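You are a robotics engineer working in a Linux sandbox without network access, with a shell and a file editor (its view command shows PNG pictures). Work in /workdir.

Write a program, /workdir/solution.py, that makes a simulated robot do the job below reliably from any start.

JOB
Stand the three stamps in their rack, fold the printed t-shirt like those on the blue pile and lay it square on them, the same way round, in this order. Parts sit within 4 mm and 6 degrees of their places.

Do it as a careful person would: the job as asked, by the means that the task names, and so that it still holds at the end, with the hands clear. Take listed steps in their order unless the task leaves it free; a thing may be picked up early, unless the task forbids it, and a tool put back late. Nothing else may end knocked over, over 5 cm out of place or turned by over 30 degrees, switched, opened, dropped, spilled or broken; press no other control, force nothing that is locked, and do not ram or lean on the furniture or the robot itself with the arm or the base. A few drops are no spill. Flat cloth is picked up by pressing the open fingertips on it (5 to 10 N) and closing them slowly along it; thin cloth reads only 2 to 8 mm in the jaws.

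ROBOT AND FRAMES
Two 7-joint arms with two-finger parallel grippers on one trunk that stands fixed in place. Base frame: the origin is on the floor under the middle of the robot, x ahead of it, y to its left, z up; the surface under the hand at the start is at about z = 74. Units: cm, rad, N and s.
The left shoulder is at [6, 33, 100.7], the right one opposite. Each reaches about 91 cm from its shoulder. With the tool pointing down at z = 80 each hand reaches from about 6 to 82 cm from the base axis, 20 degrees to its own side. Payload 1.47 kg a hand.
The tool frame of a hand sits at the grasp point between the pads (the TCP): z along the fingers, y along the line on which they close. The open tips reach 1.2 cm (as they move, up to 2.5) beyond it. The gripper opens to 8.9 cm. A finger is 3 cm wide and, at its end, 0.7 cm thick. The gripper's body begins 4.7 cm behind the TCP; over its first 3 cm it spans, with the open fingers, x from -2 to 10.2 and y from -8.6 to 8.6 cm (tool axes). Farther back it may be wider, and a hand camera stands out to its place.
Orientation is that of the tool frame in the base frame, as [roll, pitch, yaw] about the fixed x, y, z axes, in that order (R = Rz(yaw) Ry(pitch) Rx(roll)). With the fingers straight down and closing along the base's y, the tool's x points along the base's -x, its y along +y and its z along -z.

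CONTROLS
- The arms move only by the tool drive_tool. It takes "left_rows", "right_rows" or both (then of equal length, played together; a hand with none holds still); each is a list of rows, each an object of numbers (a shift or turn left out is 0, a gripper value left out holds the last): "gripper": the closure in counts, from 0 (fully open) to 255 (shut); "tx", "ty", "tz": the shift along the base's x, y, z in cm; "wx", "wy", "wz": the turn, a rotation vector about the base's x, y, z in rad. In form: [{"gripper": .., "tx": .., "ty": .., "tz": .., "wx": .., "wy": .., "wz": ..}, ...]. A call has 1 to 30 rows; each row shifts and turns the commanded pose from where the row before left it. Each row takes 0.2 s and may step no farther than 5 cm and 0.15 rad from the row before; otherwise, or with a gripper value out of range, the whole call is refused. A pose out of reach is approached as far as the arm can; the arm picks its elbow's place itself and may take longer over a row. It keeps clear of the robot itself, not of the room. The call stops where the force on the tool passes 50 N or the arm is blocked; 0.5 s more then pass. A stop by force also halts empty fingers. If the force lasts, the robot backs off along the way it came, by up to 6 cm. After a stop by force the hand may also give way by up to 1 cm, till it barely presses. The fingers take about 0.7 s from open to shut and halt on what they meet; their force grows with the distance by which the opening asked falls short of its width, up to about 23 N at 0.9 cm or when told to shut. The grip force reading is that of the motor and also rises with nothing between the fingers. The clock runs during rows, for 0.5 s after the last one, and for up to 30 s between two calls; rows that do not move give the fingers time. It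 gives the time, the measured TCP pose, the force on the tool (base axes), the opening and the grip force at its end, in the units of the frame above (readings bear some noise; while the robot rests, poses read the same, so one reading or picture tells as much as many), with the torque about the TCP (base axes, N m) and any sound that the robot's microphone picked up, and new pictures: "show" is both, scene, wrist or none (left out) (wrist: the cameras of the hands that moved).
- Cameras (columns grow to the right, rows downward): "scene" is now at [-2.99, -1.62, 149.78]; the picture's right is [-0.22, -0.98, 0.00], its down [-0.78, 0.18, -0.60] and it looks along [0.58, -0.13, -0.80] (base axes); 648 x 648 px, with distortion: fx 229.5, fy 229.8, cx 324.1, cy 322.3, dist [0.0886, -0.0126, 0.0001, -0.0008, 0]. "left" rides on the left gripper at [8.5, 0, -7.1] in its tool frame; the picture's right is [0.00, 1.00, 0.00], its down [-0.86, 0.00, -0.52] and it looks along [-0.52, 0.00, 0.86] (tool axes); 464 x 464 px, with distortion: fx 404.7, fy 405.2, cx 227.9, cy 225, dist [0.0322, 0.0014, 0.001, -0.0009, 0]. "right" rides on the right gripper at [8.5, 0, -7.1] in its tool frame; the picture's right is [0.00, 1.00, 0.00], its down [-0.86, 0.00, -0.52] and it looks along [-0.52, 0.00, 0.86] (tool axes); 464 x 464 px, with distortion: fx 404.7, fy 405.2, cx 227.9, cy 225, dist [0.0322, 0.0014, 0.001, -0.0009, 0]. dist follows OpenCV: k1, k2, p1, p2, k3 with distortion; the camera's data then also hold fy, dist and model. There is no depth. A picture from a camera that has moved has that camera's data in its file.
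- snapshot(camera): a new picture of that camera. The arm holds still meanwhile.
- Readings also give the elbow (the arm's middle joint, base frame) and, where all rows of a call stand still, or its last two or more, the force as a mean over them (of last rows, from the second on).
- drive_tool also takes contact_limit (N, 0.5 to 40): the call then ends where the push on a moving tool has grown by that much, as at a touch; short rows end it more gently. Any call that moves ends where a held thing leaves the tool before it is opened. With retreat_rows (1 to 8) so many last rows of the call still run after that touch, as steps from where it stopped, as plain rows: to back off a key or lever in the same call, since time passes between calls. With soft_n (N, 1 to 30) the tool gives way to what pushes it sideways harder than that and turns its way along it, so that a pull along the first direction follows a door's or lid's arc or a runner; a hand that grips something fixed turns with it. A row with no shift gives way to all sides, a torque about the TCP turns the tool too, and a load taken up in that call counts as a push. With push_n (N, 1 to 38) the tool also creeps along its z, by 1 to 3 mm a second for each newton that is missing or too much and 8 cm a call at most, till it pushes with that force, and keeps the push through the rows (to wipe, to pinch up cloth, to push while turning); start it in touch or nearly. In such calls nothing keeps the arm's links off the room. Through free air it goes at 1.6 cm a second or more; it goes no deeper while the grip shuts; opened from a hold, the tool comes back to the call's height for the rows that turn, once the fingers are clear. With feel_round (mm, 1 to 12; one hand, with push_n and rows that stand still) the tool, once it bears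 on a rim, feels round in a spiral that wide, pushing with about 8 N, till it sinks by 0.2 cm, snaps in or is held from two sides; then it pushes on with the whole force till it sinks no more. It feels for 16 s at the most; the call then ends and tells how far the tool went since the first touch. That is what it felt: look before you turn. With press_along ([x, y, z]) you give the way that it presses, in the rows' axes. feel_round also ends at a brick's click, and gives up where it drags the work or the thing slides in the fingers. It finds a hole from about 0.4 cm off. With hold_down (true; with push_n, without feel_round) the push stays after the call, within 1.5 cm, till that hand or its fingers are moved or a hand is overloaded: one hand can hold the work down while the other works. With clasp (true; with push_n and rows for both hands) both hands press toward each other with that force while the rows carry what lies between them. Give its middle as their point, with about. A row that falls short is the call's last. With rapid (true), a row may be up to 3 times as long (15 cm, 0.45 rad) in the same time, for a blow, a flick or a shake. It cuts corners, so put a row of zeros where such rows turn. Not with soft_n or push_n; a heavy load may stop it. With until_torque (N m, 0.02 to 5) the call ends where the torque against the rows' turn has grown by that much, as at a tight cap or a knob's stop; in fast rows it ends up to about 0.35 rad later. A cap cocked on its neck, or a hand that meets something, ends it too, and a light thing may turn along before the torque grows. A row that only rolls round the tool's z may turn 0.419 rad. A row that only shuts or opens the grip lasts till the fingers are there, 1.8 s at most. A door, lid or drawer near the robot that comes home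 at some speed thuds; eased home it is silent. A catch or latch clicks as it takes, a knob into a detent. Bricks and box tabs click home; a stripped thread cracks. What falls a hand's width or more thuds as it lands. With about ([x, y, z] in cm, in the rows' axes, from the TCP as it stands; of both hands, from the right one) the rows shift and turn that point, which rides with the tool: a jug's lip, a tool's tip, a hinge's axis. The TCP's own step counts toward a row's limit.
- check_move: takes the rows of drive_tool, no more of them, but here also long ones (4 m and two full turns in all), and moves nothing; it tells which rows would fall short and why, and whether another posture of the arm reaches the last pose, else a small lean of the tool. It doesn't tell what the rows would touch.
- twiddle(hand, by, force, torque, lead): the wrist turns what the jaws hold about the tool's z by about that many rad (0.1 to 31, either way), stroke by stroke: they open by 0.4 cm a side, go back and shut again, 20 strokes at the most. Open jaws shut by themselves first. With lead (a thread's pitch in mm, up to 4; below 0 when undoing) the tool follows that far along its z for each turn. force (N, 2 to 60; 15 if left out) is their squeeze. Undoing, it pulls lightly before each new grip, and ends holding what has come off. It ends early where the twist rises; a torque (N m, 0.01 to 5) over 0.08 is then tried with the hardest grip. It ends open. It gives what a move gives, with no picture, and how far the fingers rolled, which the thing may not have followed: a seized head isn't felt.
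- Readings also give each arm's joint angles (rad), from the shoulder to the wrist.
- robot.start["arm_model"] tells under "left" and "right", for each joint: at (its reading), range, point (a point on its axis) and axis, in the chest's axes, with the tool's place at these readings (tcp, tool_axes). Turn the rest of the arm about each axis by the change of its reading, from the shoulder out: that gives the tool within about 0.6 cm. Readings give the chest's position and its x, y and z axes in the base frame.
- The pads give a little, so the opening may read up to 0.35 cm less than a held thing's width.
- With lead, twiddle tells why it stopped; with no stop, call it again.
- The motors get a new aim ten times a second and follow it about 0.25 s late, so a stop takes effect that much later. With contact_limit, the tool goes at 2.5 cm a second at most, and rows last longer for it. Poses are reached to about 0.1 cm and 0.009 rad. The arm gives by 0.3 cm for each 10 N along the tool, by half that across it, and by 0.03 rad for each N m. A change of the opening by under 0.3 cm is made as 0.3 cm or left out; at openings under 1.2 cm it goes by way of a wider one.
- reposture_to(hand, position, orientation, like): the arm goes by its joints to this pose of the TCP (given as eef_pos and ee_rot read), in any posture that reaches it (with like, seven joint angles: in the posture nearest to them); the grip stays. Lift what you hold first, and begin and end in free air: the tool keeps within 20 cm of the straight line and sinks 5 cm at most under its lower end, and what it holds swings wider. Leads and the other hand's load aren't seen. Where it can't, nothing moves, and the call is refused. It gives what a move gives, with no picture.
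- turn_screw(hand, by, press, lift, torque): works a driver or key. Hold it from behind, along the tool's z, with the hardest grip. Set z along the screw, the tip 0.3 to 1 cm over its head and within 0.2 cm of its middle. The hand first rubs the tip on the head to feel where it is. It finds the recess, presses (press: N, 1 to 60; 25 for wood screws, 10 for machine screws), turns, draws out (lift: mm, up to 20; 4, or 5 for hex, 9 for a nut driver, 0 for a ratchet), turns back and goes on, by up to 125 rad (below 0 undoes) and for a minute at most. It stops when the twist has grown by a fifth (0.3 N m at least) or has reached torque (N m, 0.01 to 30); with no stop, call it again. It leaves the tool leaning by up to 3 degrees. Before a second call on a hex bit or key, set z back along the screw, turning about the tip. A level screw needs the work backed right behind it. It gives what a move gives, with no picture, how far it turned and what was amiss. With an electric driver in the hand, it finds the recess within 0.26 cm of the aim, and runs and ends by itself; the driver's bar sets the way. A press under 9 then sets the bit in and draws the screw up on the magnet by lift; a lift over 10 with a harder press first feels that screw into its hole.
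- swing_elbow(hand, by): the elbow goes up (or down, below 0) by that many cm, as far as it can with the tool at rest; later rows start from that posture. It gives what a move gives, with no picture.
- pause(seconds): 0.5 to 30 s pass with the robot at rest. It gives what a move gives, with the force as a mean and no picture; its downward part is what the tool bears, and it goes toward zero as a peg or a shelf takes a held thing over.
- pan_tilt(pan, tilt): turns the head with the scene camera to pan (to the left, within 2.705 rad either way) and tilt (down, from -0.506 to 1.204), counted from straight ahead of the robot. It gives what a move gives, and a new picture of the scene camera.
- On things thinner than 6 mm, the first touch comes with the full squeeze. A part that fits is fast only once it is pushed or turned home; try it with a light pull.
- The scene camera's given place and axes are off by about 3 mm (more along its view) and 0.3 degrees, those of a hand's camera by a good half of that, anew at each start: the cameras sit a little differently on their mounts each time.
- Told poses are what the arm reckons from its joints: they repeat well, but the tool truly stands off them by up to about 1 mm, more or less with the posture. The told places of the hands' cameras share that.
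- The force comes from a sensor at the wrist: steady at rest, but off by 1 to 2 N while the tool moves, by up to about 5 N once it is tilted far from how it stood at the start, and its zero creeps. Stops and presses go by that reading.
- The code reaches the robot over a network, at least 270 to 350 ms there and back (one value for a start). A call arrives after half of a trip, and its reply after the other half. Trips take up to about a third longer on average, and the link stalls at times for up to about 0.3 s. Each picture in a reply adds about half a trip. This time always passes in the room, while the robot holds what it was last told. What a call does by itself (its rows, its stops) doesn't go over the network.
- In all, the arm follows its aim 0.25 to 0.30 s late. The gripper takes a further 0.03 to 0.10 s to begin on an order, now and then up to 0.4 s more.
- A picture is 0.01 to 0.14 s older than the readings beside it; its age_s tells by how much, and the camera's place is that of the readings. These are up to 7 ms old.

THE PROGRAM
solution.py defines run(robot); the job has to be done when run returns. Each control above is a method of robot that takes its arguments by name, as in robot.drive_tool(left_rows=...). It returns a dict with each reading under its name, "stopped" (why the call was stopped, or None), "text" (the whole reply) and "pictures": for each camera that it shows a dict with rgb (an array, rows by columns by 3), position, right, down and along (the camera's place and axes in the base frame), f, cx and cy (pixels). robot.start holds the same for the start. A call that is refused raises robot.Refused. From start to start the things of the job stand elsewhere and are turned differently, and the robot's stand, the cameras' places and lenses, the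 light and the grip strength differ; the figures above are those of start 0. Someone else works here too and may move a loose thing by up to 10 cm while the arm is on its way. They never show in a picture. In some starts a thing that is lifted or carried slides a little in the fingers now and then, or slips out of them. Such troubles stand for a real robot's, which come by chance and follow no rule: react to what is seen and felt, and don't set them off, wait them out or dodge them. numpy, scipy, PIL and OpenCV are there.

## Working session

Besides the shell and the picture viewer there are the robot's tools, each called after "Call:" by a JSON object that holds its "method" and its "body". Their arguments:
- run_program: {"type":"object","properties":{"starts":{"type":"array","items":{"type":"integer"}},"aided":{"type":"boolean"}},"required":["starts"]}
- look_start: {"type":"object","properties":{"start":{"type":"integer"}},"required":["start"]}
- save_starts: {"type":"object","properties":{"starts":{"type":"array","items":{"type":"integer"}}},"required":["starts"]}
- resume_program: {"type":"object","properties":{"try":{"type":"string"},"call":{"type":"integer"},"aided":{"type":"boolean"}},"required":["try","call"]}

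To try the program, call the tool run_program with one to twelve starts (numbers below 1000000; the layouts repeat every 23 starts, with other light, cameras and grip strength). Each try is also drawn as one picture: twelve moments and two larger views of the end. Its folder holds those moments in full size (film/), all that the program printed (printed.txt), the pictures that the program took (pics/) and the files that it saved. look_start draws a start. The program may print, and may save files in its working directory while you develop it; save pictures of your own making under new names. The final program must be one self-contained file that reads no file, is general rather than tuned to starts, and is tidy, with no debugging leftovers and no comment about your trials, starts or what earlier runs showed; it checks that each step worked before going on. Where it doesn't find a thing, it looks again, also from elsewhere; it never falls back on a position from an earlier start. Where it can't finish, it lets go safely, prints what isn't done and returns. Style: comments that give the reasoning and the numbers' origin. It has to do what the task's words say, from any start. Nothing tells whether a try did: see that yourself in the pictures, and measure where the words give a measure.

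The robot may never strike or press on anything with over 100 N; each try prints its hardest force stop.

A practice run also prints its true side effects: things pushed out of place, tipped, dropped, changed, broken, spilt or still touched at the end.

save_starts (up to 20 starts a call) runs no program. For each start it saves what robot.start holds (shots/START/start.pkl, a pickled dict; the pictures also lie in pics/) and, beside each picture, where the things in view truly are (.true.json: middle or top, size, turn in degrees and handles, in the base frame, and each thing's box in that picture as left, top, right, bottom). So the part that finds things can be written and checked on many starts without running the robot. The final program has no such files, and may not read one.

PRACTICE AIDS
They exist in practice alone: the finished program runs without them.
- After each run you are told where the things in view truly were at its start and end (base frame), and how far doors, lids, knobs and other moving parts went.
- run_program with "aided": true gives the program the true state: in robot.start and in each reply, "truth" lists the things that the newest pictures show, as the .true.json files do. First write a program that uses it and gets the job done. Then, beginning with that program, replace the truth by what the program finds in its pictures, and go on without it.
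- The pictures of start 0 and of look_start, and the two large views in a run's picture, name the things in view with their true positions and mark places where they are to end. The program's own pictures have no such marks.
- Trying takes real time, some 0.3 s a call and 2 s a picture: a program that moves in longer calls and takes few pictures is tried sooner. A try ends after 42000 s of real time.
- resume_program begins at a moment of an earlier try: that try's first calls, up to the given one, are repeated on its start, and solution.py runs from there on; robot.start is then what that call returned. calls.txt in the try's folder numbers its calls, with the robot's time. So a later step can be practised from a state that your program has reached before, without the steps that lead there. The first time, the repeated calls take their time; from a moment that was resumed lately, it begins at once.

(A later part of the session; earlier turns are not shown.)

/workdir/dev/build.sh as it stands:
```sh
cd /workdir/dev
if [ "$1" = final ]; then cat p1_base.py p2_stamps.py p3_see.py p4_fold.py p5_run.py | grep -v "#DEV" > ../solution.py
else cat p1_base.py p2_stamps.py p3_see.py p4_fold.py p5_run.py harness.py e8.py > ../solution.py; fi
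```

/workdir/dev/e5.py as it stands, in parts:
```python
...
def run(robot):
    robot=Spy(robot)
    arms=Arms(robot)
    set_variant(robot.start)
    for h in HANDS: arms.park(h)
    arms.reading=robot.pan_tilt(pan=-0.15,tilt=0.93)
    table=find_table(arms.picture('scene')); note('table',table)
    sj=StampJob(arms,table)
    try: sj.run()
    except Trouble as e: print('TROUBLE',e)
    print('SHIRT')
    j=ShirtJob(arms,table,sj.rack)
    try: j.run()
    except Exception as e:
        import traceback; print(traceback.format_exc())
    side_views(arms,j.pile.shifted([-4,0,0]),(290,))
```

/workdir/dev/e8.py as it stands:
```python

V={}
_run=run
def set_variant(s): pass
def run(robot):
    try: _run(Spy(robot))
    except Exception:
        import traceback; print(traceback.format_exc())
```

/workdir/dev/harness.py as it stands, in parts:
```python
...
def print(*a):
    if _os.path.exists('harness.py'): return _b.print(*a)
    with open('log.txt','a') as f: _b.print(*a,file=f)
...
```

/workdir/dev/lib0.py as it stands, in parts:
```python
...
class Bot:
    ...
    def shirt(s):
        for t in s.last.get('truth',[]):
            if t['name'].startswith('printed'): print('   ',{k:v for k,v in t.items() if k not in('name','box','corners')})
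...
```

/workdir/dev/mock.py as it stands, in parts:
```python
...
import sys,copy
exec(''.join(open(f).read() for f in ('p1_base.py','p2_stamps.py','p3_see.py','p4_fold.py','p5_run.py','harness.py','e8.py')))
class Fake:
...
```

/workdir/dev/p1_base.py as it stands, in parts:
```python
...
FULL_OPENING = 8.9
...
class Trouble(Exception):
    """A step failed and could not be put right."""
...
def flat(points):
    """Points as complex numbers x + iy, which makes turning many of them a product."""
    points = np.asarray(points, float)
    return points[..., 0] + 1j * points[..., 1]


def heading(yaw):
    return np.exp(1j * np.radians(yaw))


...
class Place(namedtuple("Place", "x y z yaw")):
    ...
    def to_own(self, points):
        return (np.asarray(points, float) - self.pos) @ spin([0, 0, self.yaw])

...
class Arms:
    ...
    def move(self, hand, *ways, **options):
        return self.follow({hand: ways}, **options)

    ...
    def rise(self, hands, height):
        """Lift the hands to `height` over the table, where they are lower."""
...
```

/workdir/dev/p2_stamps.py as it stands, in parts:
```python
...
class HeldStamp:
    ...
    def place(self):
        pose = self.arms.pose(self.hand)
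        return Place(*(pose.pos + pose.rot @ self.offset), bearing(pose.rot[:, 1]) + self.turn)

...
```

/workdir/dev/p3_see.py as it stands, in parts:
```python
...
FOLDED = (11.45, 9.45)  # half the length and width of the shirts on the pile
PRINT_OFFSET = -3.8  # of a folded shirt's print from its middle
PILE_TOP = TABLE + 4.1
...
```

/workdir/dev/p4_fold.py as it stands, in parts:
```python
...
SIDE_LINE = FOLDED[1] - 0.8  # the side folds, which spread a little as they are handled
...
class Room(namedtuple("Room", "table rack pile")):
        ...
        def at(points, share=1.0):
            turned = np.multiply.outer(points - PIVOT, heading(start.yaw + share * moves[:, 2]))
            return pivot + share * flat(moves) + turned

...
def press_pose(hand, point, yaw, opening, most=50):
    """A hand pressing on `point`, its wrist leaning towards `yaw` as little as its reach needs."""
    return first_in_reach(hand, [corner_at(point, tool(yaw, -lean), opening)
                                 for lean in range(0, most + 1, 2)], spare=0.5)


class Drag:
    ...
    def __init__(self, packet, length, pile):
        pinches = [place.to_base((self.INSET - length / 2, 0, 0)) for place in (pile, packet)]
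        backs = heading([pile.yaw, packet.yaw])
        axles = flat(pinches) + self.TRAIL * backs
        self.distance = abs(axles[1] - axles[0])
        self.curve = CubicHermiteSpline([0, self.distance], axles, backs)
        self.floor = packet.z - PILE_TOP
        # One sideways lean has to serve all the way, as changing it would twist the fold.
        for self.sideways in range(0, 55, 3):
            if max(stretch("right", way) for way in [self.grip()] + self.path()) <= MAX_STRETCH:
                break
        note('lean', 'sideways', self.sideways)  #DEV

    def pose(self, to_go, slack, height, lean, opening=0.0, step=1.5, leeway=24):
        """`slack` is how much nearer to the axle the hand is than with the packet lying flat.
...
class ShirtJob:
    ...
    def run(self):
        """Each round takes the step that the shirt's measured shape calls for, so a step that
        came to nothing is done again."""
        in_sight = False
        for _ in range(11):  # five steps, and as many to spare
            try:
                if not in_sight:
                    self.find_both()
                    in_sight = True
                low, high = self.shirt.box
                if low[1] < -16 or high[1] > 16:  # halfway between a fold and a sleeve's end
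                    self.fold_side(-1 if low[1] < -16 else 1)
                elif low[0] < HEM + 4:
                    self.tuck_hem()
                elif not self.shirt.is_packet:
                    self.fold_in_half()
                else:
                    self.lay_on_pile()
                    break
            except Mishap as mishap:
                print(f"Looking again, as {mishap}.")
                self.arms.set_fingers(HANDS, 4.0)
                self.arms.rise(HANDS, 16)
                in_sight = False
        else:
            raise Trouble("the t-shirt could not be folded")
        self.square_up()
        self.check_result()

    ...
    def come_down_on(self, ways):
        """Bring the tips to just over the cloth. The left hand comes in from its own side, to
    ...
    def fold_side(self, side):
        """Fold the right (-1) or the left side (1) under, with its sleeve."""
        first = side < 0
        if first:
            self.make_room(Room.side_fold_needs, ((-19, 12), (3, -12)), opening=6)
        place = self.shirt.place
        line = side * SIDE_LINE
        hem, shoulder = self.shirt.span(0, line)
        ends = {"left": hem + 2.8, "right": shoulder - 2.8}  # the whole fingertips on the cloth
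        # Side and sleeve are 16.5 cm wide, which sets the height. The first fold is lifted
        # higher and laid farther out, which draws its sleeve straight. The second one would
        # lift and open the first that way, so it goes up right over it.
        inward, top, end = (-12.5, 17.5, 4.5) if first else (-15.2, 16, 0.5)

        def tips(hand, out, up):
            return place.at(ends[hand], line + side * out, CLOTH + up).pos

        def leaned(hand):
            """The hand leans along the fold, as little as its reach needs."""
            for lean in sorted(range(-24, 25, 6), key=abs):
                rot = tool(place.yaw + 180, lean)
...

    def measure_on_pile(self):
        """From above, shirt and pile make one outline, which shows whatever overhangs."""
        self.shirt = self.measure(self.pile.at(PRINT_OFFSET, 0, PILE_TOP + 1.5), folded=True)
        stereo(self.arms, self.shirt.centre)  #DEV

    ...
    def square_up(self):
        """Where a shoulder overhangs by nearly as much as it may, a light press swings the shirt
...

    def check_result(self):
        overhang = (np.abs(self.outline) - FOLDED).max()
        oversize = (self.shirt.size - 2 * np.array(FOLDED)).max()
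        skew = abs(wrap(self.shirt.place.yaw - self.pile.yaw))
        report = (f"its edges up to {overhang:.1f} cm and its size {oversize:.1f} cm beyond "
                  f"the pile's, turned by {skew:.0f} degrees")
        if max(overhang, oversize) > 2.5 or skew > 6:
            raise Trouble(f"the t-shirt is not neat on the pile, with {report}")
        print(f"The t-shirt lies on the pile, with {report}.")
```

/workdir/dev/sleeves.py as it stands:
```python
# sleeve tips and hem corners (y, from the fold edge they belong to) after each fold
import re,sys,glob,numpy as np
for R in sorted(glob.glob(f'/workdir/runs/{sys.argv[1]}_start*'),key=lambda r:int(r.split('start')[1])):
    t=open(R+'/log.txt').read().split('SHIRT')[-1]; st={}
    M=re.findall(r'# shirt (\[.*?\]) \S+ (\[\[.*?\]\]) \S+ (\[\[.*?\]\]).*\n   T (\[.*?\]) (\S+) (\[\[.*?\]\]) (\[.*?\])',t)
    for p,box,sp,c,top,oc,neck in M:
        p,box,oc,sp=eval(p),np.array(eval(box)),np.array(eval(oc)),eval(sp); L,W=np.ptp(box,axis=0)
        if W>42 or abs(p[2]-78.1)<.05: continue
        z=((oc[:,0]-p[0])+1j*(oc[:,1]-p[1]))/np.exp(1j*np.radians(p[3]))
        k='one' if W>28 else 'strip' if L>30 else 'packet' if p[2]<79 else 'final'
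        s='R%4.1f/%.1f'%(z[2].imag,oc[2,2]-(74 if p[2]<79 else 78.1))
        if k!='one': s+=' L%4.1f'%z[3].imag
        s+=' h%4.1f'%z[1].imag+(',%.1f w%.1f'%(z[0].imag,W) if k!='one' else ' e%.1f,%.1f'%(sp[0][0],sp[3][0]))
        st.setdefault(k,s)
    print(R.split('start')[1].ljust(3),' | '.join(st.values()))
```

Call:
{"method": "run_program", "body": {"starts": [23,24,28,31,32,33,38,39,41,42,44,66], "aided": true}}

```text
start 23: the program ran to its end; ended at 477 s after 175 calls; force stops 0; side effects: none; picture: runs/021_start23/film.png
truly, at the start (base frame, cm): stamp rack middle [57.5, 13.5, 75.0], turned 180.0 degrees; carved stamp middle [41.9, 6.9, 76.3], turned 143.0 degrees; carved stamp middle [48.8, 26.9, 76.3], turned -168.0 degrees; carved stamp middle [47.8, 16.4, 76.3], turned 112.0 degrees; printed t-shirt middle [60.1, -20.0, 74.2], its own corners (two of the hem, then the upper outer ends) [[37.0, -3.3, 74.2], [37.0, -36.6, 74.2], [71.6, -45.2, 74.3], [71.6, 5.2, 74.3]], the middle of its top edge [80.4, -20.0, 74.2], 100% lying open
truly, at the end (base frame, cm): stamp rack middle [57.0, 14.0, 75.0], turned -179.0 degrees; carved stamp middle [57.1, 7.8, 77.3], turned -179.0 degrees; carved stamp middle [57.0, 20.2, 77.3], turned 180.0 degrees; carved stamp middle [57.0, 14.0, 77.3], turned -179.0 degrees; printed t-shirt middle [52.7, -59.1, 79.4], its own corners (two of the hem, then the upper outer ends) [[58.2, -57.0, 79.2], [60.6, -64.3, 79.0], [59.4, -54.8, 79.6], [56.4, -63.2, 79.5]], the middle of its top edge [64.5, -59.0, 78.3], 27% lying open; folded blue t-shirt middle [54.7, -59.0, 77.1], turned -92.0 degrees

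start 24: the program ran to its end; ended at 446 s after 162 calls; force stops 0; side effects: none; picture: runs/021_start24/film.png
truly, at the start (base frame, cm): stamp rack middle [43.0, 39.3, 75.0], turned 146.0 degrees; carved stamp middle [45.3, 7.9, 76.3], turned -146.0 degrees; carved stamp middle [48.5, 17.3, 76.3], turned -104.0 degrees; carved stamp middle [62.3, 16.2, 76.3], turned -65.0 degrees; printed t-shirt middle [55.1, -15.0, 74.2], its own corners (two of the hem, then the upper outer ends) [[32.0, 1.7, 74.2], [32.0, -31.6, 74.2], [66.6, -40.2, 74.3], [66.6, 10.2, 74.3]], the middle of its top edge [75.4, -15.0, 74.2], 100% lying open
truly, at the end (base frame, cm): stamp rack middle [42.7, 39.3, 75.0], turned 146.0 degrees; carved stamp middle [39.2, 34.3, 77.3], turned -34.0 degrees; carved stamp middle [42.7, 39.3, 77.3], turned -34.0 degrees; carved stamp middle [46.3, 44.5, 77.3], turned -35.0 degrees; printed t-shirt middle [50.2, -53.3, 79.4], its own corners (two of the hem, then the upper outer ends) [[58.9, -49.4, 78.9], [57.5, -59.5, 79.1], [56.1, -50.8, 78.7], [54.3, -58.1, 79.5]], the middle of its top edge [61.9, -53.8, 78.3], 29% lying open; folded blue t-shirt middle [52.0, -52.9, 77.1], turned -94.0 degrees; folded blue t-shirt middle [53.0, -54.1, 75.0], turned -96.0 degrees

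start 28: the program ran to its end; ended at 444 s after 172 calls; force stops 0; side effects: none; picture: runs/021_start28/film.png
truly, at the start (base frame, cm): stamp rack middle [73.0, 28.8, 75.0], turned 97.0 degrees; carved stamp middle [49.8, 31.0, 76.3], turned -42.0 degrees; carved stamp middle [47.8, 14.5, 76.3], turned -64.0 degrees; carved stamp middle [58.1, 35.7, 76.3], turned -4.0 degrees; printed t-shirt middle [65.1, -10.0, 74.2], its own corners (two of the hem, then the upper outer ends) [[42.0, 6.7, 74.2], [42.0, -26.6, 74.2], [76.6, -35.2, 74.3], [76.6, 15.2, 74.3]], the middle of its top edge [85.4, -10.0, 74.2], 100% lying open
truly, at the end (base frame, cm): stamp rack middle [72.3, 29.1, 75.0], turned 96.0 degrees; carved stamp middle [78.5, 29.7, 77.3], turned -84.0 degrees; carved stamp middle [66.2, 28.3, 77.3], turned -83.0 degrees; carved stamp middle [72.4, 29.1, 77.3], turned -83.0 degrees; printed t-shirt middle [54.2, -44.4, 79.5], its own corners (two of the hem, then the upper outer ends) [[63.6, -42.2, 79.4], [61.1, -50.6, 79.2], [62.5, -43.7, 79.2], [57.4, -49.2, 79.6]], the middle of its top edge [65.8, -44.1, 78.3], 29% lying open; folded blue t-shirt middle [56.0, -43.9, 77.1], turned -100.0 degrees

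start 31: the program ran to its end; ended at 435 s after 162 calls; force stops 0; side effects: none; picture: runs/021_start31/film.png
truly, at the start (base frame, cm): stamp rack middle [45.6, 27.4, 75.0], turned -86.0 degrees; carved stamp middle [43.1, 6.3, 76.3], turned 58.0 degrees; carved stamp middle [40.4, 15.7, 76.3], turned -69.0 degrees; carved stamp middle [60.0, 15.8, 76.3], turned 151.0 degrees; printed t-shirt middle [55.1, -20.0, 74.2], its own corners (two of the hem, then the upper outer ends) [[32.0, -3.3, 74.2], [32.0, -36.6, 74.2], [66.6, -45.2, 74.3], [66.6, 5.2, 74.3]], the middle of its top edge [75.4, -20.0, 74.2], 100% lying open
truly, at the end (base frame, cm): stamp rack middle [45.1, 27.9, 75.0], turned -86.0 degrees; carved stamp middle [39.0, 27.5, 77.3], turned 94.0 degrees; carved stamp middle [45.2, 27.9, 77.3], turned -86.0 degrees; carved stamp middle [51.3, 28.2, 77.3], turned 93.0 degrees; printed t-shirt middle [45.5, -55.1, 79.6], its own corners (two of the hem, then the upper outer ends) [[51.2, -52.6, 79.5], [51.1, -58.5, 78.9], [52.4, -53.5, 78.5], [50.7, -59.7, 80.4]], the middle of its top edge [57.4, -54.5, 78.3], 28% lying open; folded blue t-shirt middle [46.9, -54.8, 77.1], turned -91.0 degrees; folded blue t-shirt middle [47.9, -55.7, 75.0], turned -93.0 degrees

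start 32: the program ran to its end; ended at 473 s after 172 calls; force stops 0; side effects: none; picture: runs/021_start32/film.png
truly, at the start (base frame, cm): stamp rack middle [62.5, 24.0, 75.0], turned 95.0 degrees; carved stamp middle [47.7, 0.7, 76.3], turned -170.0 degrees; carved stamp middle [70.3, 9.9, 76.3], turned -106.0 degrees; carved stamp middle [46.3, 25.6, 76.3], turned -16.0 degrees; printed t-shirt middle [65.1, -20.0, 74.2], its own corners (two of the hem, then the upper outer ends) [[42.0, -3.3, 74.2], [42.0, -36.6, 74.2], [76.6, -45.2, 74.3], [76.6, 5.2, 74.3]], the middle of its top edge [85.4, -20.0, 74.2], 100% lying open
truly, at the end (base frame, cm): stamp rack middle [62.1, 24.4, 75.0], turned 95.0 degrees; carved stamp middle [56.0, 23.9, 77.3], turned -85.0 degrees; carved stamp middle [68.3, 24.8, 77.3], turned -86.0 degrees; carved stamp middle [62.2, 24.4, 77.3], turned -85.0 degrees; printed t-shirt middle [53.4, -56.8, 79.5], its own corners (two of the hem, then the upper outer ends) [[59.2, -52.4, 79.0], [58.4, -59.0, 79.2], [59.4, -53.0, 79.0], [58.2, -60.8, 80.6]], the middle of its top edge [64.4, -53.7, 78.3], 28% lying open; folded blue t-shirt middle [54.3, -56.4, 77.1], turned -77.0 degrees

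start 33: the program ran to its end; ended at 492 s after 186 calls; force stops 0; side effects: none; picture: runs/021_start33/film.png
truly, at the start (base frame, cm): stamp rack middle [59.4, 32.5, 75.0], turned 93.0 degrees; carved stamp middle [55.1, 8.2, 76.3], turned -180.0 degrees; carved stamp middle [63.7, 22.2, 76.3], turned -40.0 degrees; carved stamp middle [44.8, 16.0, 76.3], turned -17.0 degrees; printed t-shirt middle [60.1, -15.0, 74.2], its own corners (two of the hem, then the upper outer ends) [[37.0, 1.7, 74.2], [37.0, -31.6, 74.2], [71.6, -40.2, 74.3], [71.6, 10.2, 74.3]], the middle of its top edge [80.4, -15.0, 74.2], 100% lying open
truly, at the end (base frame, cm): stamp rack middle [59.3, 33.3, 75.0], turned 91.0 degrees; carved stamp middle [53.2, 33.2, 77.3], turned -89.0 degrees; carved stamp middle [65.5, 33.2, 77.3], turned -90.0 degrees; carved stamp middle [59.4, 33.2, 77.3], turned 92.0 degrees; printed t-shirt middle [48.8, -53.5, 79.5], its own corners (two of the hem, then the upper outer ends) [[54.2, -50.9, 78.9], [56.5, -57.7, 79.1], [55.9, -51.2, 78.7], [52.9, -57.9, 79.5]], the middle of its top edge [60.5, -51.5, 78.3], 29% lying open; folded blue t-shirt middle [50.3, -52.8, 77.1], turned -85.0 degrees; folded blue t-shirt middle [51.6, -53.3, 75.0], turned -88.0 degrees

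start 38: the program ran to its end; ended at 491 s after 178 calls; force stops 0; side effects: none; picture: runs/021_start38/film.png
truly, at the start (base frame, cm): stamp rack middle [61.3, 36.8, 75.0], turned -164.0 degrees; carved stamp middle [40.1, 34.1, 76.3], turned -171.0 degrees; carved stamp middle [52.4, 12.5, 76.3], turned -74.0 degrees; carved stamp middle [33.6, 12.1, 76.3], turned -55.0 degrees; printed t-shirt middle [55.1, -10.0, 74.2], its own corners (two of the hem, then the upper outer ends) [[32.0, 6.7, 74.2], [32.0, -26.6, 74.2], [66.6, -35.2, 74.3], [66.6, 15.2, 74.3]], the middle of its top edge [75.4, -10.0, 74.2], 100% lying open
truly, at the end (base frame, cm): stamp rack middle [60.7, 37.0, 75.0], turned -162.0 degrees; carved stamp middle [58.9, 42.8, 77.3], turned -163.0 degrees; carved stamp middle [62.7, 31.0, 77.3], turned 18.0 degrees; carved stamp middle [60.8, 36.9, 77.3], turned 17.0 degrees; printed t-shirt middle [42.5, -51.0, 79.4], its own corners (two of the hem, then the upper outer ends) [[48.9, -44.8, 78.9], [51.4, -51.6, 78.9], [47.8, -45.6, 78.7], [47.5, -56.4, 80.1]], the middle of its top edge [54.1, -48.0, 78.3], 28% lying open; folded blue t-shirt middle [44.6, -49.4, 77.1], turned -74.0 degrees; folded blue t-shirt middle [45.9, -49.3, 75.0], turned -77.0 degrees

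start 39: the program ran to its end; ended at 467 s after 173 calls; force stops 0; side effects: none; picture: runs/021_start39/film.png
truly, at the start (base frame, cm): stamp rack middle [68.9, 18.3, 75.0], turned 54.0 degrees; carved stamp middle [49.3, 23.2, 76.3], turned 99.0 degrees; carved stamp middle [41.3, 29.0, 76.3], turned 113.0 degrees; carved stamp middle [42.4, 15.2, 76.3], turned -172.0 degrees; printed t-shirt middle [60.1, -20.0, 74.2], its own corners (two of the hem, then the upper outer ends) [[37.0, -3.3, 74.2], [37.0, -36.6, 74.2], [71.6, -45.2, 74.3], [71.6, 5.2, 74.3]], the middle of its top edge [80.4, -20.0, 74.2], 100% lying open
truly, at the end (base frame, cm): stamp rack middle [68.6, 18.2, 75.0], turned 54.0 degrees; carved stamp middle [73.7, 14.6, 77.3], turned 55.0 degrees; carved stamp middle [68.6, 18.1, 77.3], turned 54.0 degrees; carved stamp middle [63.6, 21.8, 77.3], turned -126.0 degrees; printed t-shirt middle [48.0, -62.2, 79.6], its own corners (two of the hem, then the upper outer ends) [[55.1, -57.9, 78.8], [56.1, -64.9, 79.0], [53.4, -60.6, 79.3], [53.2, -65.8, 80.1]], the middle of its top edge [59.4, -61.0, 78.3], 28% lying open; folded blue t-shirt middle [50.1, -60.8, 77.1], turned -74.0 degrees

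start 41: the program ran to its end; ended at 506 s after 191 calls; force stops 0; side effects: none; picture: runs/021_start41/film.png
truly, at the start (base frame, cm): stamp rack middle [69.3, 17.2, 75.0], turned -102.0 degrees; carved stamp middle [47.3, 26.8, 76.3], turned 33.0 degrees; carved stamp middle [50.7, -2.2, 76.3], turned -55.0 degrees; carved stamp middle [41.4, 2.5, 76.3], turned -160.0 degrees; printed t-shirt middle [60.1, -25.0, 74.2], its own corners (two of the hem, then the upper outer ends) [[37.0, -8.3, 74.2], [37.0, -41.6, 74.2], [71.6, -50.2, 74.3], [71.6, 0.2, 74.3]], the middle of its top edge [80.4, -25.0, 74.2], 100% lying open
truly, at the end (base frame, cm): stamp rack middle [69.1, 17.7, 75.0], turned -102.0 degrees; carved stamp middle [63.1, 19.0, 77.3], turned 78.0 degrees; carved stamp middle [75.2, 16.3, 77.3], turned -103.0 degrees; carved stamp middle [69.2, 17.7, 77.3], turned -102.0 degrees; printed t-shirt middle [56.8, -64.9, 79.5], its own corners (two of the hem, then the upper outer ends) [[61.0, -63.2, 79.3], [62.6, -71.0, 79.5], [62.7, -62.2, 79.8], [59.6, -70.5, 80.3]], the middle of its top edge [67.6, -68.7, 78.3], 27% lying open

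start 42: the program ran to its end; ended at 539 s after 195 calls; force stops 0; side effects: none; picture: runs/021_start42/film.png
truly, at the start (base frame, cm): stamp rack middle [60.5, 28.7, 75.0], turned 131.0 degrees; carved stamp middle [49.3, 2.3, 76.3], turned 140.0 degrees; carved stamp middle [71.6, 10.0, 76.3], turned -158.0 degrees; carved stamp middle [67.9, -2.6, 76.3], turned 103.0 degrees; printed t-shirt middle [70.1, -25.0, 74.2], its own corners (two of the hem, then the upper outer ends) [[47.0, -8.3, 74.2], [47.0, -41.6, 74.2], [81.6, -50.2, 74.3], [81.6, 0.2, 74.3]], the middle of its top edge [90.4, -25.0, 74.2], 100% lying open
truly, at the end (base frame, cm): stamp rack middle [59.9, 28.4, 75.0], turned 131.0 degrees; carved stamp middle [60.0, 28.4, 77.3], turned 131.0 degrees; carved stamp middle [55.3, 24.4, 77.3], turned 131.0 degrees; carved stamp middle [64.7, 32.4, 77.3], turned 131.0 degrees; printed t-shirt middle [66.4, -66.4, 79.5], its own corners (two of the hem, then the upper outer ends) [[74.2, -65.7, 79.2], [72.0, -72.4, 79.0], [72.9, -67.2, 78.9], [69.3, -71.8, 79.5]], the middle of its top edge [78.2, -68.8, 78.3], 29% lying open

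start 44: the program ran to its end; ended at 584 s after 220 calls; force stops 0; side effects: none; picture: runs/021_start44/film.png
truly, at the start (base frame, cm): stamp rack middle [59.5, 24.6, 75.0], turned -109.0 degrees; carved stamp middle [37.7, 18.2, 76.3], turned 138.0 degrees; carved stamp middle [66.5, 11.3, 76.3], turned -49.0 degrees; carved stamp middle [39.8, 5.5, 76.3], turned 179.0 degrees; printed t-shirt middle [60.1, -20.0, 74.2], its own corners (two of the hem, then the upper outer ends) [[37.0, -3.3, 74.2], [37.0, -36.6, 74.2], [71.6, -45.2, 74.3], [71.6, 5.2, 74.3]], the middle of its top edge [80.4, -20.0, 74.2], 100% lying open
truly, at the end (base frame, cm): stamp rack middle [59.2, 24.3, 75.0], turned -109.0 degrees; carved stamp middle [59.3, 24.3, 77.3], turned 71.0 degrees; carved stamp middle [65.2, 22.4, 77.3], turned -108.0 degrees; carved stamp middle [53.4, 26.3, 77.3], turned -109.0 degrees; printed t-shirt middle [49.4, -57.3, 79.4], its own corners (two of the hem, then the upper outer ends) [[54.0, -53.5, 79.2], [57.0, -60.6, 79.0], [55.3, -54.2, 79.1], [54.8, -62.1, 79.7]], the middle of its top edge [61.9, -56.7, 78.3], 29% lying open; folded blue t-shirt middle [51.4, -56.3, 77.1], turned -84.0 degrees; folded blue t-shirt middle [52.8, -56.7, 75.0], turned -87.0 degrees

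start 66: the program ran to its end; ended at 452 s after 162 calls; force stops 0; side effects: none; picture: runs/021_start66/film.png
truly, at the start (base frame, cm): stamp rack middle [65.5, 32.0, 75.0], turned 27.0 degrees; carved stamp middle [38.5, 33.8, 76.3], turned 22.0 degrees; carved stamp middle [53.2, 17.2, 76.3], turned -131.0 degrees; carved stamp middle [42.7, 10.9, 76.3], turned -99.0 degrees; printed t-shirt middle [60.1, -10.0, 74.2], its own corners (two of the hem, then the upper outer ends) [[37.0, 6.7, 74.2], [37.0, -26.6, 74.2], [71.6, -35.2, 74.3], [71.6, 15.2, 74.3]], the middle of its top edge [80.4, -10.0, 74.2], 100% lying open
truly, at the end (base frame, cm): stamp rack middle [64.9, 32.0, 75.0], turned 28.0 degrees; carved stamp middle [62.1, 37.4, 77.3], turned 27.0 degrees; carved stamp middle [65.0, 31.9, 77.3], turned -152.0 degrees; carved stamp middle [67.9, 26.5, 77.3], turned -152.0 degrees; printed t-shirt middle [61.1, -48.5, 79.4], its own corners (two of the hem, then the upper outer ends) [[65.0, -44.3, 79.9], [68.8, -54.6, 79.1], [66.7, -46.1, 79.7], [63.0, -53.8, 79.5]], the middle of its top edge [72.4, -50.9, 78.3], 27% lying open
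```

```bash
cd /workdir/dev; python land.py 021; python sleeves.py 021; cd ../runs; for d in $(ls -d 021_start*); do echo "$d $(grep -h '# shoulders\|Looking\|Not done\|Traceback' $d/log.txt | cut -c1-60| tr -d '\n#' | tr -s ' ') $(grep -ho 'edges up to.*' $d/log.txt | tail -1| sed 's/[a-z,'"'"']//g'| tr -s ' ')"; done; cd ../dev; python st.py 021 all -1 6; cp a.png final021.png
```

```text
021_start23  turn 25 side  0 pile err -0.0  0.1 -0.2 | seen yaw  25 true  29 off -0.2 w 18.1 | c -2.0 -0.2 neck  9.8  0.3 ax   2 top 81.5
021_start24  turn 25 side  0 pile err  0.1  0.0  0.5 | seen yaw  24 true  27 off -0.0 w 19.3 | c -1.8 -0.5 neck  9.9 -0.2 ax   2 top 81.9
021_start28  turn 20 side  0 pile err  0.3 -0.0 -1.0 | seen yaw  14 true  25 off -0.3 w 20.2 | c -1.7 -0.8 neck  9.7  1.3 ax  10 top 82.3
021_start31  turn 20 side  0 pile err -0.0 -0.1 -0.2 | seen yaw  19 true  24 off  0.5 w 19.3 | c -1.4 -0.3 neck 10.5  0.5 ax   4 top 82.2
021_start32  turn 20 side  0 pile err -0.1 -0.1  0.0 | seen yaw  18 true  22 off  0.7 w 19.7 | c -1.1 -0.2 neck 10.4  0.4 ax   3 top 81.7
021_start33  turn 20 side  0 pile err -0.0 -0.2 -0.5 | seen yaw  19 true  25 off  0.6 w 19.9 | c -1.6 -0.9 neck 10.4 -0.7 ax   1 top 82.0
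021_start38  turn 20 side  0 pile err  0.3 -0.1 -1.0 | seen yaw  19 true  20 off -0.5 w 19.6 | c -2.5 -1.0 neck  9.5 -1.3 ax  -1 top 82.1
021_start39  turn 20 side  0 pile err -0.2 -0.3 -0.5 | seen yaw  19 true  17 off  0.3 w 19.4 | c -2.4 -0.8 neck  8.9 -2.8 ax -10 top 82.2
021_start41  turn 25 side 21 pile err  0.1  0.1 -0.2 | seen yaw  30 true  27 off -0.3 w 18.6 | c -0.6 -0.1 neck 10.8 -1.6 ax  -7 top 82.2
021_start42  turn 70 side 33 pile err -0.0  0.0 -0.2 | seen yaw  74 true  75 off -0.1 w 19.1 | c -1.2 -1.4 neck 10.9 -2.0 ax  -3 top 82.3
021_start44  turn 20 side  0 pile err -0.1  0.1 -0.2 | seen yaw  19 true  20 off  0.6 w 19.2 | c -2.1 -0.8 neck 10.4 -1.5 ax  -3 top 81.9
021_start66  turn 40 side 21 pile err -0.1 -0.1  0.2 | seen yaw  44 true  47 off -0.2 w 18.9 | c -1.1 -0.4 neck 10.4  0.0 ax   2 top 81.7
23  R 5.6/0.6 h-4.7 e-8.6,-8.6 | R 6.2/0.1 L-2.8 h-5.0,2.7 w17.7 | R 5.1/0.9 L-3.7 h-4.3,2.9 w18.4 | R 4.7/1.5 L-3.9 h-4.7,2.4 w18.4
24  R 4.8/0.1 h-5.2 e-9.0,-8.4 | R 3.3/0.1 L-5.0 h-5.5,3.7 w18.3 | R 2.8/0.6 L-4.6 h-5.9,4.5 w19.3 | R 2.3/0.6 L-5.1 h-6.3,3.8 w20.0
28  R 5.1/0.7 h-4.0 e-8.3,-8.4 | R 3.6/0.1 L-4.5 h-5.7,3.4 w18.1 | R 1.4/0.1 L-5.1 h-5.9,2.9 w20.7 | R 0.1/1.1 L-5.6 h-6.9,1.6 w21.3
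31  R 4.0/0.7 h-3.8 e-8.5,-8.6 | R 2.5/0.1 L-4.7 h-5.4,2.6 w18.8 | R 1.2/0.4 L-4.9 h-4.2,2.6 w19.3 | R 2.4/0.4 L-4.0 h-2.7,3.1 w20.2
32  R 5.2/0.7 h-4.8 e-8.7,-8.8 | R 4.3/0.1 L-4.3 h-5.5,2.7 w18.3 | R 2.3/1.4 L-5.4 h-3.7,3.0 w20.0 | R 1.7/0.9 L-5.6 h-3.9,2.4 w20.2
33  R 5.5/0.7 h-2.7 e-8.7,-8.7 | R 4.2/0.1 L-4.6 h-4.1,2.8 w18.7 | R 2.3/0.7 L-4.8 h-4.4,2.3 w20.0 | R 2.8/0.7 L-4.3 h-3.3,2.9 w20.2
38  R 5.5/0.1 h-1.8 e-8.2,-8.5 | R 5.0/0.1 L-5.9 h-3.0,3.0 w18.2 | R 4.1/0.6 L-6.6 h-3.0,4.9 w19.7 | R 4.1/0.6 L-6.4 h-2.4,4.7 w19.6
39  R 1.9/0.1 h-3.1 e-8.2,-8.1 | R 0.9/0.1 L-4.8 h-4.3,3.1 w18.9 | R 0.8/0.8 L-4.4 h-4.2,3.3 w19.3 | R 1.2/1.2 L-4.0 h-3.4,3.6 w20.1
41  R 5.7/0.1 h-4.5 e-8.5,-8.7 | R 5.3/0.1 L-5.4 h-4.9,2.7 w18.4 | R 4.4/1.8 L-4.7 h-4.6,2.8 w19.5 | R 4.6/1.7 L-4.2 h-3.9,3.2 w19.0
42  R 3.2/0.8 h-2.3 e-8.5,-8.7 | R 2.3/0.1 L-5.0 h-3.9,3.2 w18.7 | R 0.9/0.7 L-5.0 h-4.4,3.1 w19.0 | R 1.1/0.8 L-4.7 h-4.0,2.8 w20.7
44  R 4.7/0.7 h-2.9 e-8.8,-8.8 | R 4.4/0.1 L-4.6 h-3.9,2.5 w18.3 | R 2.4/0.9 L-5.6 h-4.5,3.1 w19.3 | R 2.6/1.0 L-5.3 h-3.7,3.3 w20.0
66  R 6.0/0.1 h-3.1 e-8.7,-8.8 | R 5.0/0.1 L-4.9 h-4.4,2.3 w18.2 | R 3.7/1.6 L-5.0 h-3.9,4.5 w19.4 | R 3.5/1.6 L-4.9 h-4.3,4.8 w19.3
021_start23  shoulders -9.58 8.77  0.8 0.5 1 .
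021_start24  shoulders -10.71 9.33  1.3 1.1 2 .
021_start28  shoulders -10.98 10.11Not done: laying the folded t-shirt neatly on the pile, beca  1.5 2.4 8 .
021_start31  shoulders -10.82 9.49Not done: laying the folded t-shirt neatly on the pile, beca  1.4 1.3 8 .
021_start32  shoulders -10.74 9.42  1.3 1.3 0 .
021_start33  shoulders -11.76 8.64Not done: laying the folded t-shirt neatly on the pile, beca  1.6 1.5 8 .
021_start38  shoulders -10.9 8.86  1.4 0.7 4 .
021_start39  shoulders -11.36 8.65Not done: laying the folded t-shirt neatly on the pile, beca  1.9 1.2 8 .
021_start41  shoulders -10.43 8.9  1.0 0.1 4 .
021_start42  shoulders -11.91 8.64  2.2 1.5 2 .
021_start44  shoulders -11.32 8.67Not done: laying the folded t-shirt neatly on the pile, beca  1.9 1.1 8 .
021_start66  shoulders -10.16 9.11  0.7 0.4 0 .
```

View /workdir/dev/final021.png

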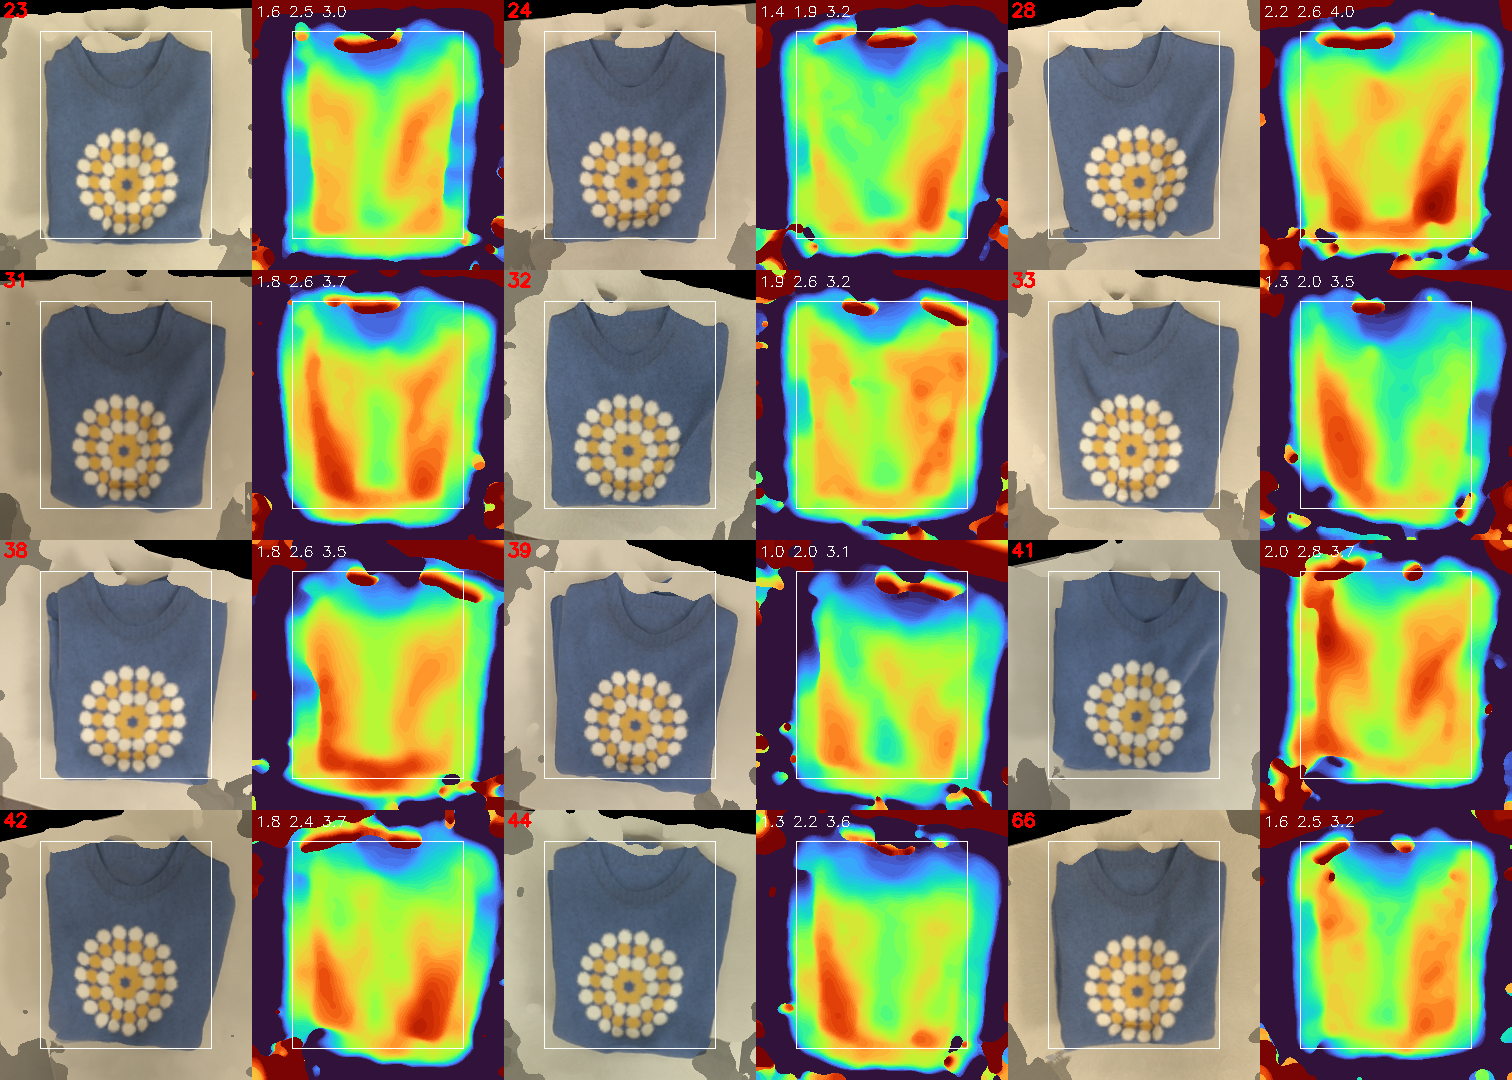

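```bash
cd /workdir/dev; cp p4_fold.py p4_v021.py; python - <<'E'
s=open('p4_fold.py').read()
def between(a,b,new):
    global s
    i=s.index(a); j=s.index(b,i) if b else len(s); s=s[:i]+new+s[j:]
def rep(a,b):
    global s
    assert s.count(a)==1,(a,s.count(a)); s=s.replace(a,b)
rep("        backs = heading([pile.yaw, packet.yaw])\n","        # The pile's corner brakes the packet's right side first, which turns it 2 degrees more.\n        backs = heading([pile.yaw + 2, packet.yaw])\n")
rep("(-12.5, 17.5, 4.5) if first else (-15.2, 16, 0.5)","(-15, 19, 3) if first else (-15, 16, 0.5)")
rep("        line = side * SIDE_LINE\n","        line = side * SIDE_LINE\n        line = V['lines'][side > 0]  #DEV\n")
rep("        self.square_up()\n","        self.measure_on_pile()  #DEV\n        self.pat_flat()\n        self.square_up()\n")
rep("    def measure_on_pile(self):",'''    def pat_flat(self):
        """Pulling at one point raises a ridge on each side of it. The open fingers press both
        down and ease them outward."""
        for x in (-7, -1):
            way = press_pose("right", self.pile.at(x, 0, PILE_TOP + 3).pos, self.pile.yaw + 180, 7.5)
            self.come_down_on({"right": way})
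            widths = [7.5] * 10 + [8.0, 8.5, FULL_OPENING, FULL_OPENING]
            self.arms.move("right", *[self.arms.pose("right")._replace(opening=width)
                                      for width in widths], push_n=6, press_along=[0, 0, -1])
            self.arms.rise(["right"], 16)

    def measure_on_pile(self):''')
between("    def check_result(self):",None,'''    def check_result(self):
        """The print shows where the shirt's top lies, and that it is the right way round."""
        overhang = (np.abs(self.outline) - FOLDED).max()
        oversize = (np.ptp(self.outline, axis=0) - 2 * np.array(FOLDED)).max()
        offset = abs(flat(self.pile.to_own(self.shirt.place.pos)) - PRINT_OFFSET)
        report = (f"its edges up to {overhang:.1f} cm and its size {oversize:.1f} cm beyond "
                  f"the pile's, and its print {offset:.1f} cm off theirs")
        if max(overhang, oversize, offset) > 2.5:
            raise Trouble(f"the t-shirt ended with {report}")
        print(f"The t-shirt lies on the pile, with {report}.")
''')
open('p4_fold.py','w').write(s)
e=open('e8.py').read()
e=e.replace("def set_variant(s): pass","def set_variant(s):\n    V['lines']=[(-8.4,8.9),(-8.55,8.9),(-8.65,8.65)][int(round(s['left_eef_pos'][0]*100))%3]; print('VARIANT',V)").replace("    try: _run","    set_variant(robot.start)\n    try: _run")
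open('e8.py','w').write(e)
E
timeout 500 python mock.py 11 2>&1 | grep -v "STEREO\|noturn" | cut -c1-150 | tail -5; sh build.sh
```

```text
   # lean slide 30.0
   # beside [20.95, 23.39, -1.5] 65.0
   # lean sideways 36.0
   # shoulders -9.0 8.83
The t-shirt lies on the pile, with its edges up to 0.9 cm and its size 0.4 cm beyond the pile's, and its print 0.0 cm off theirs.
```

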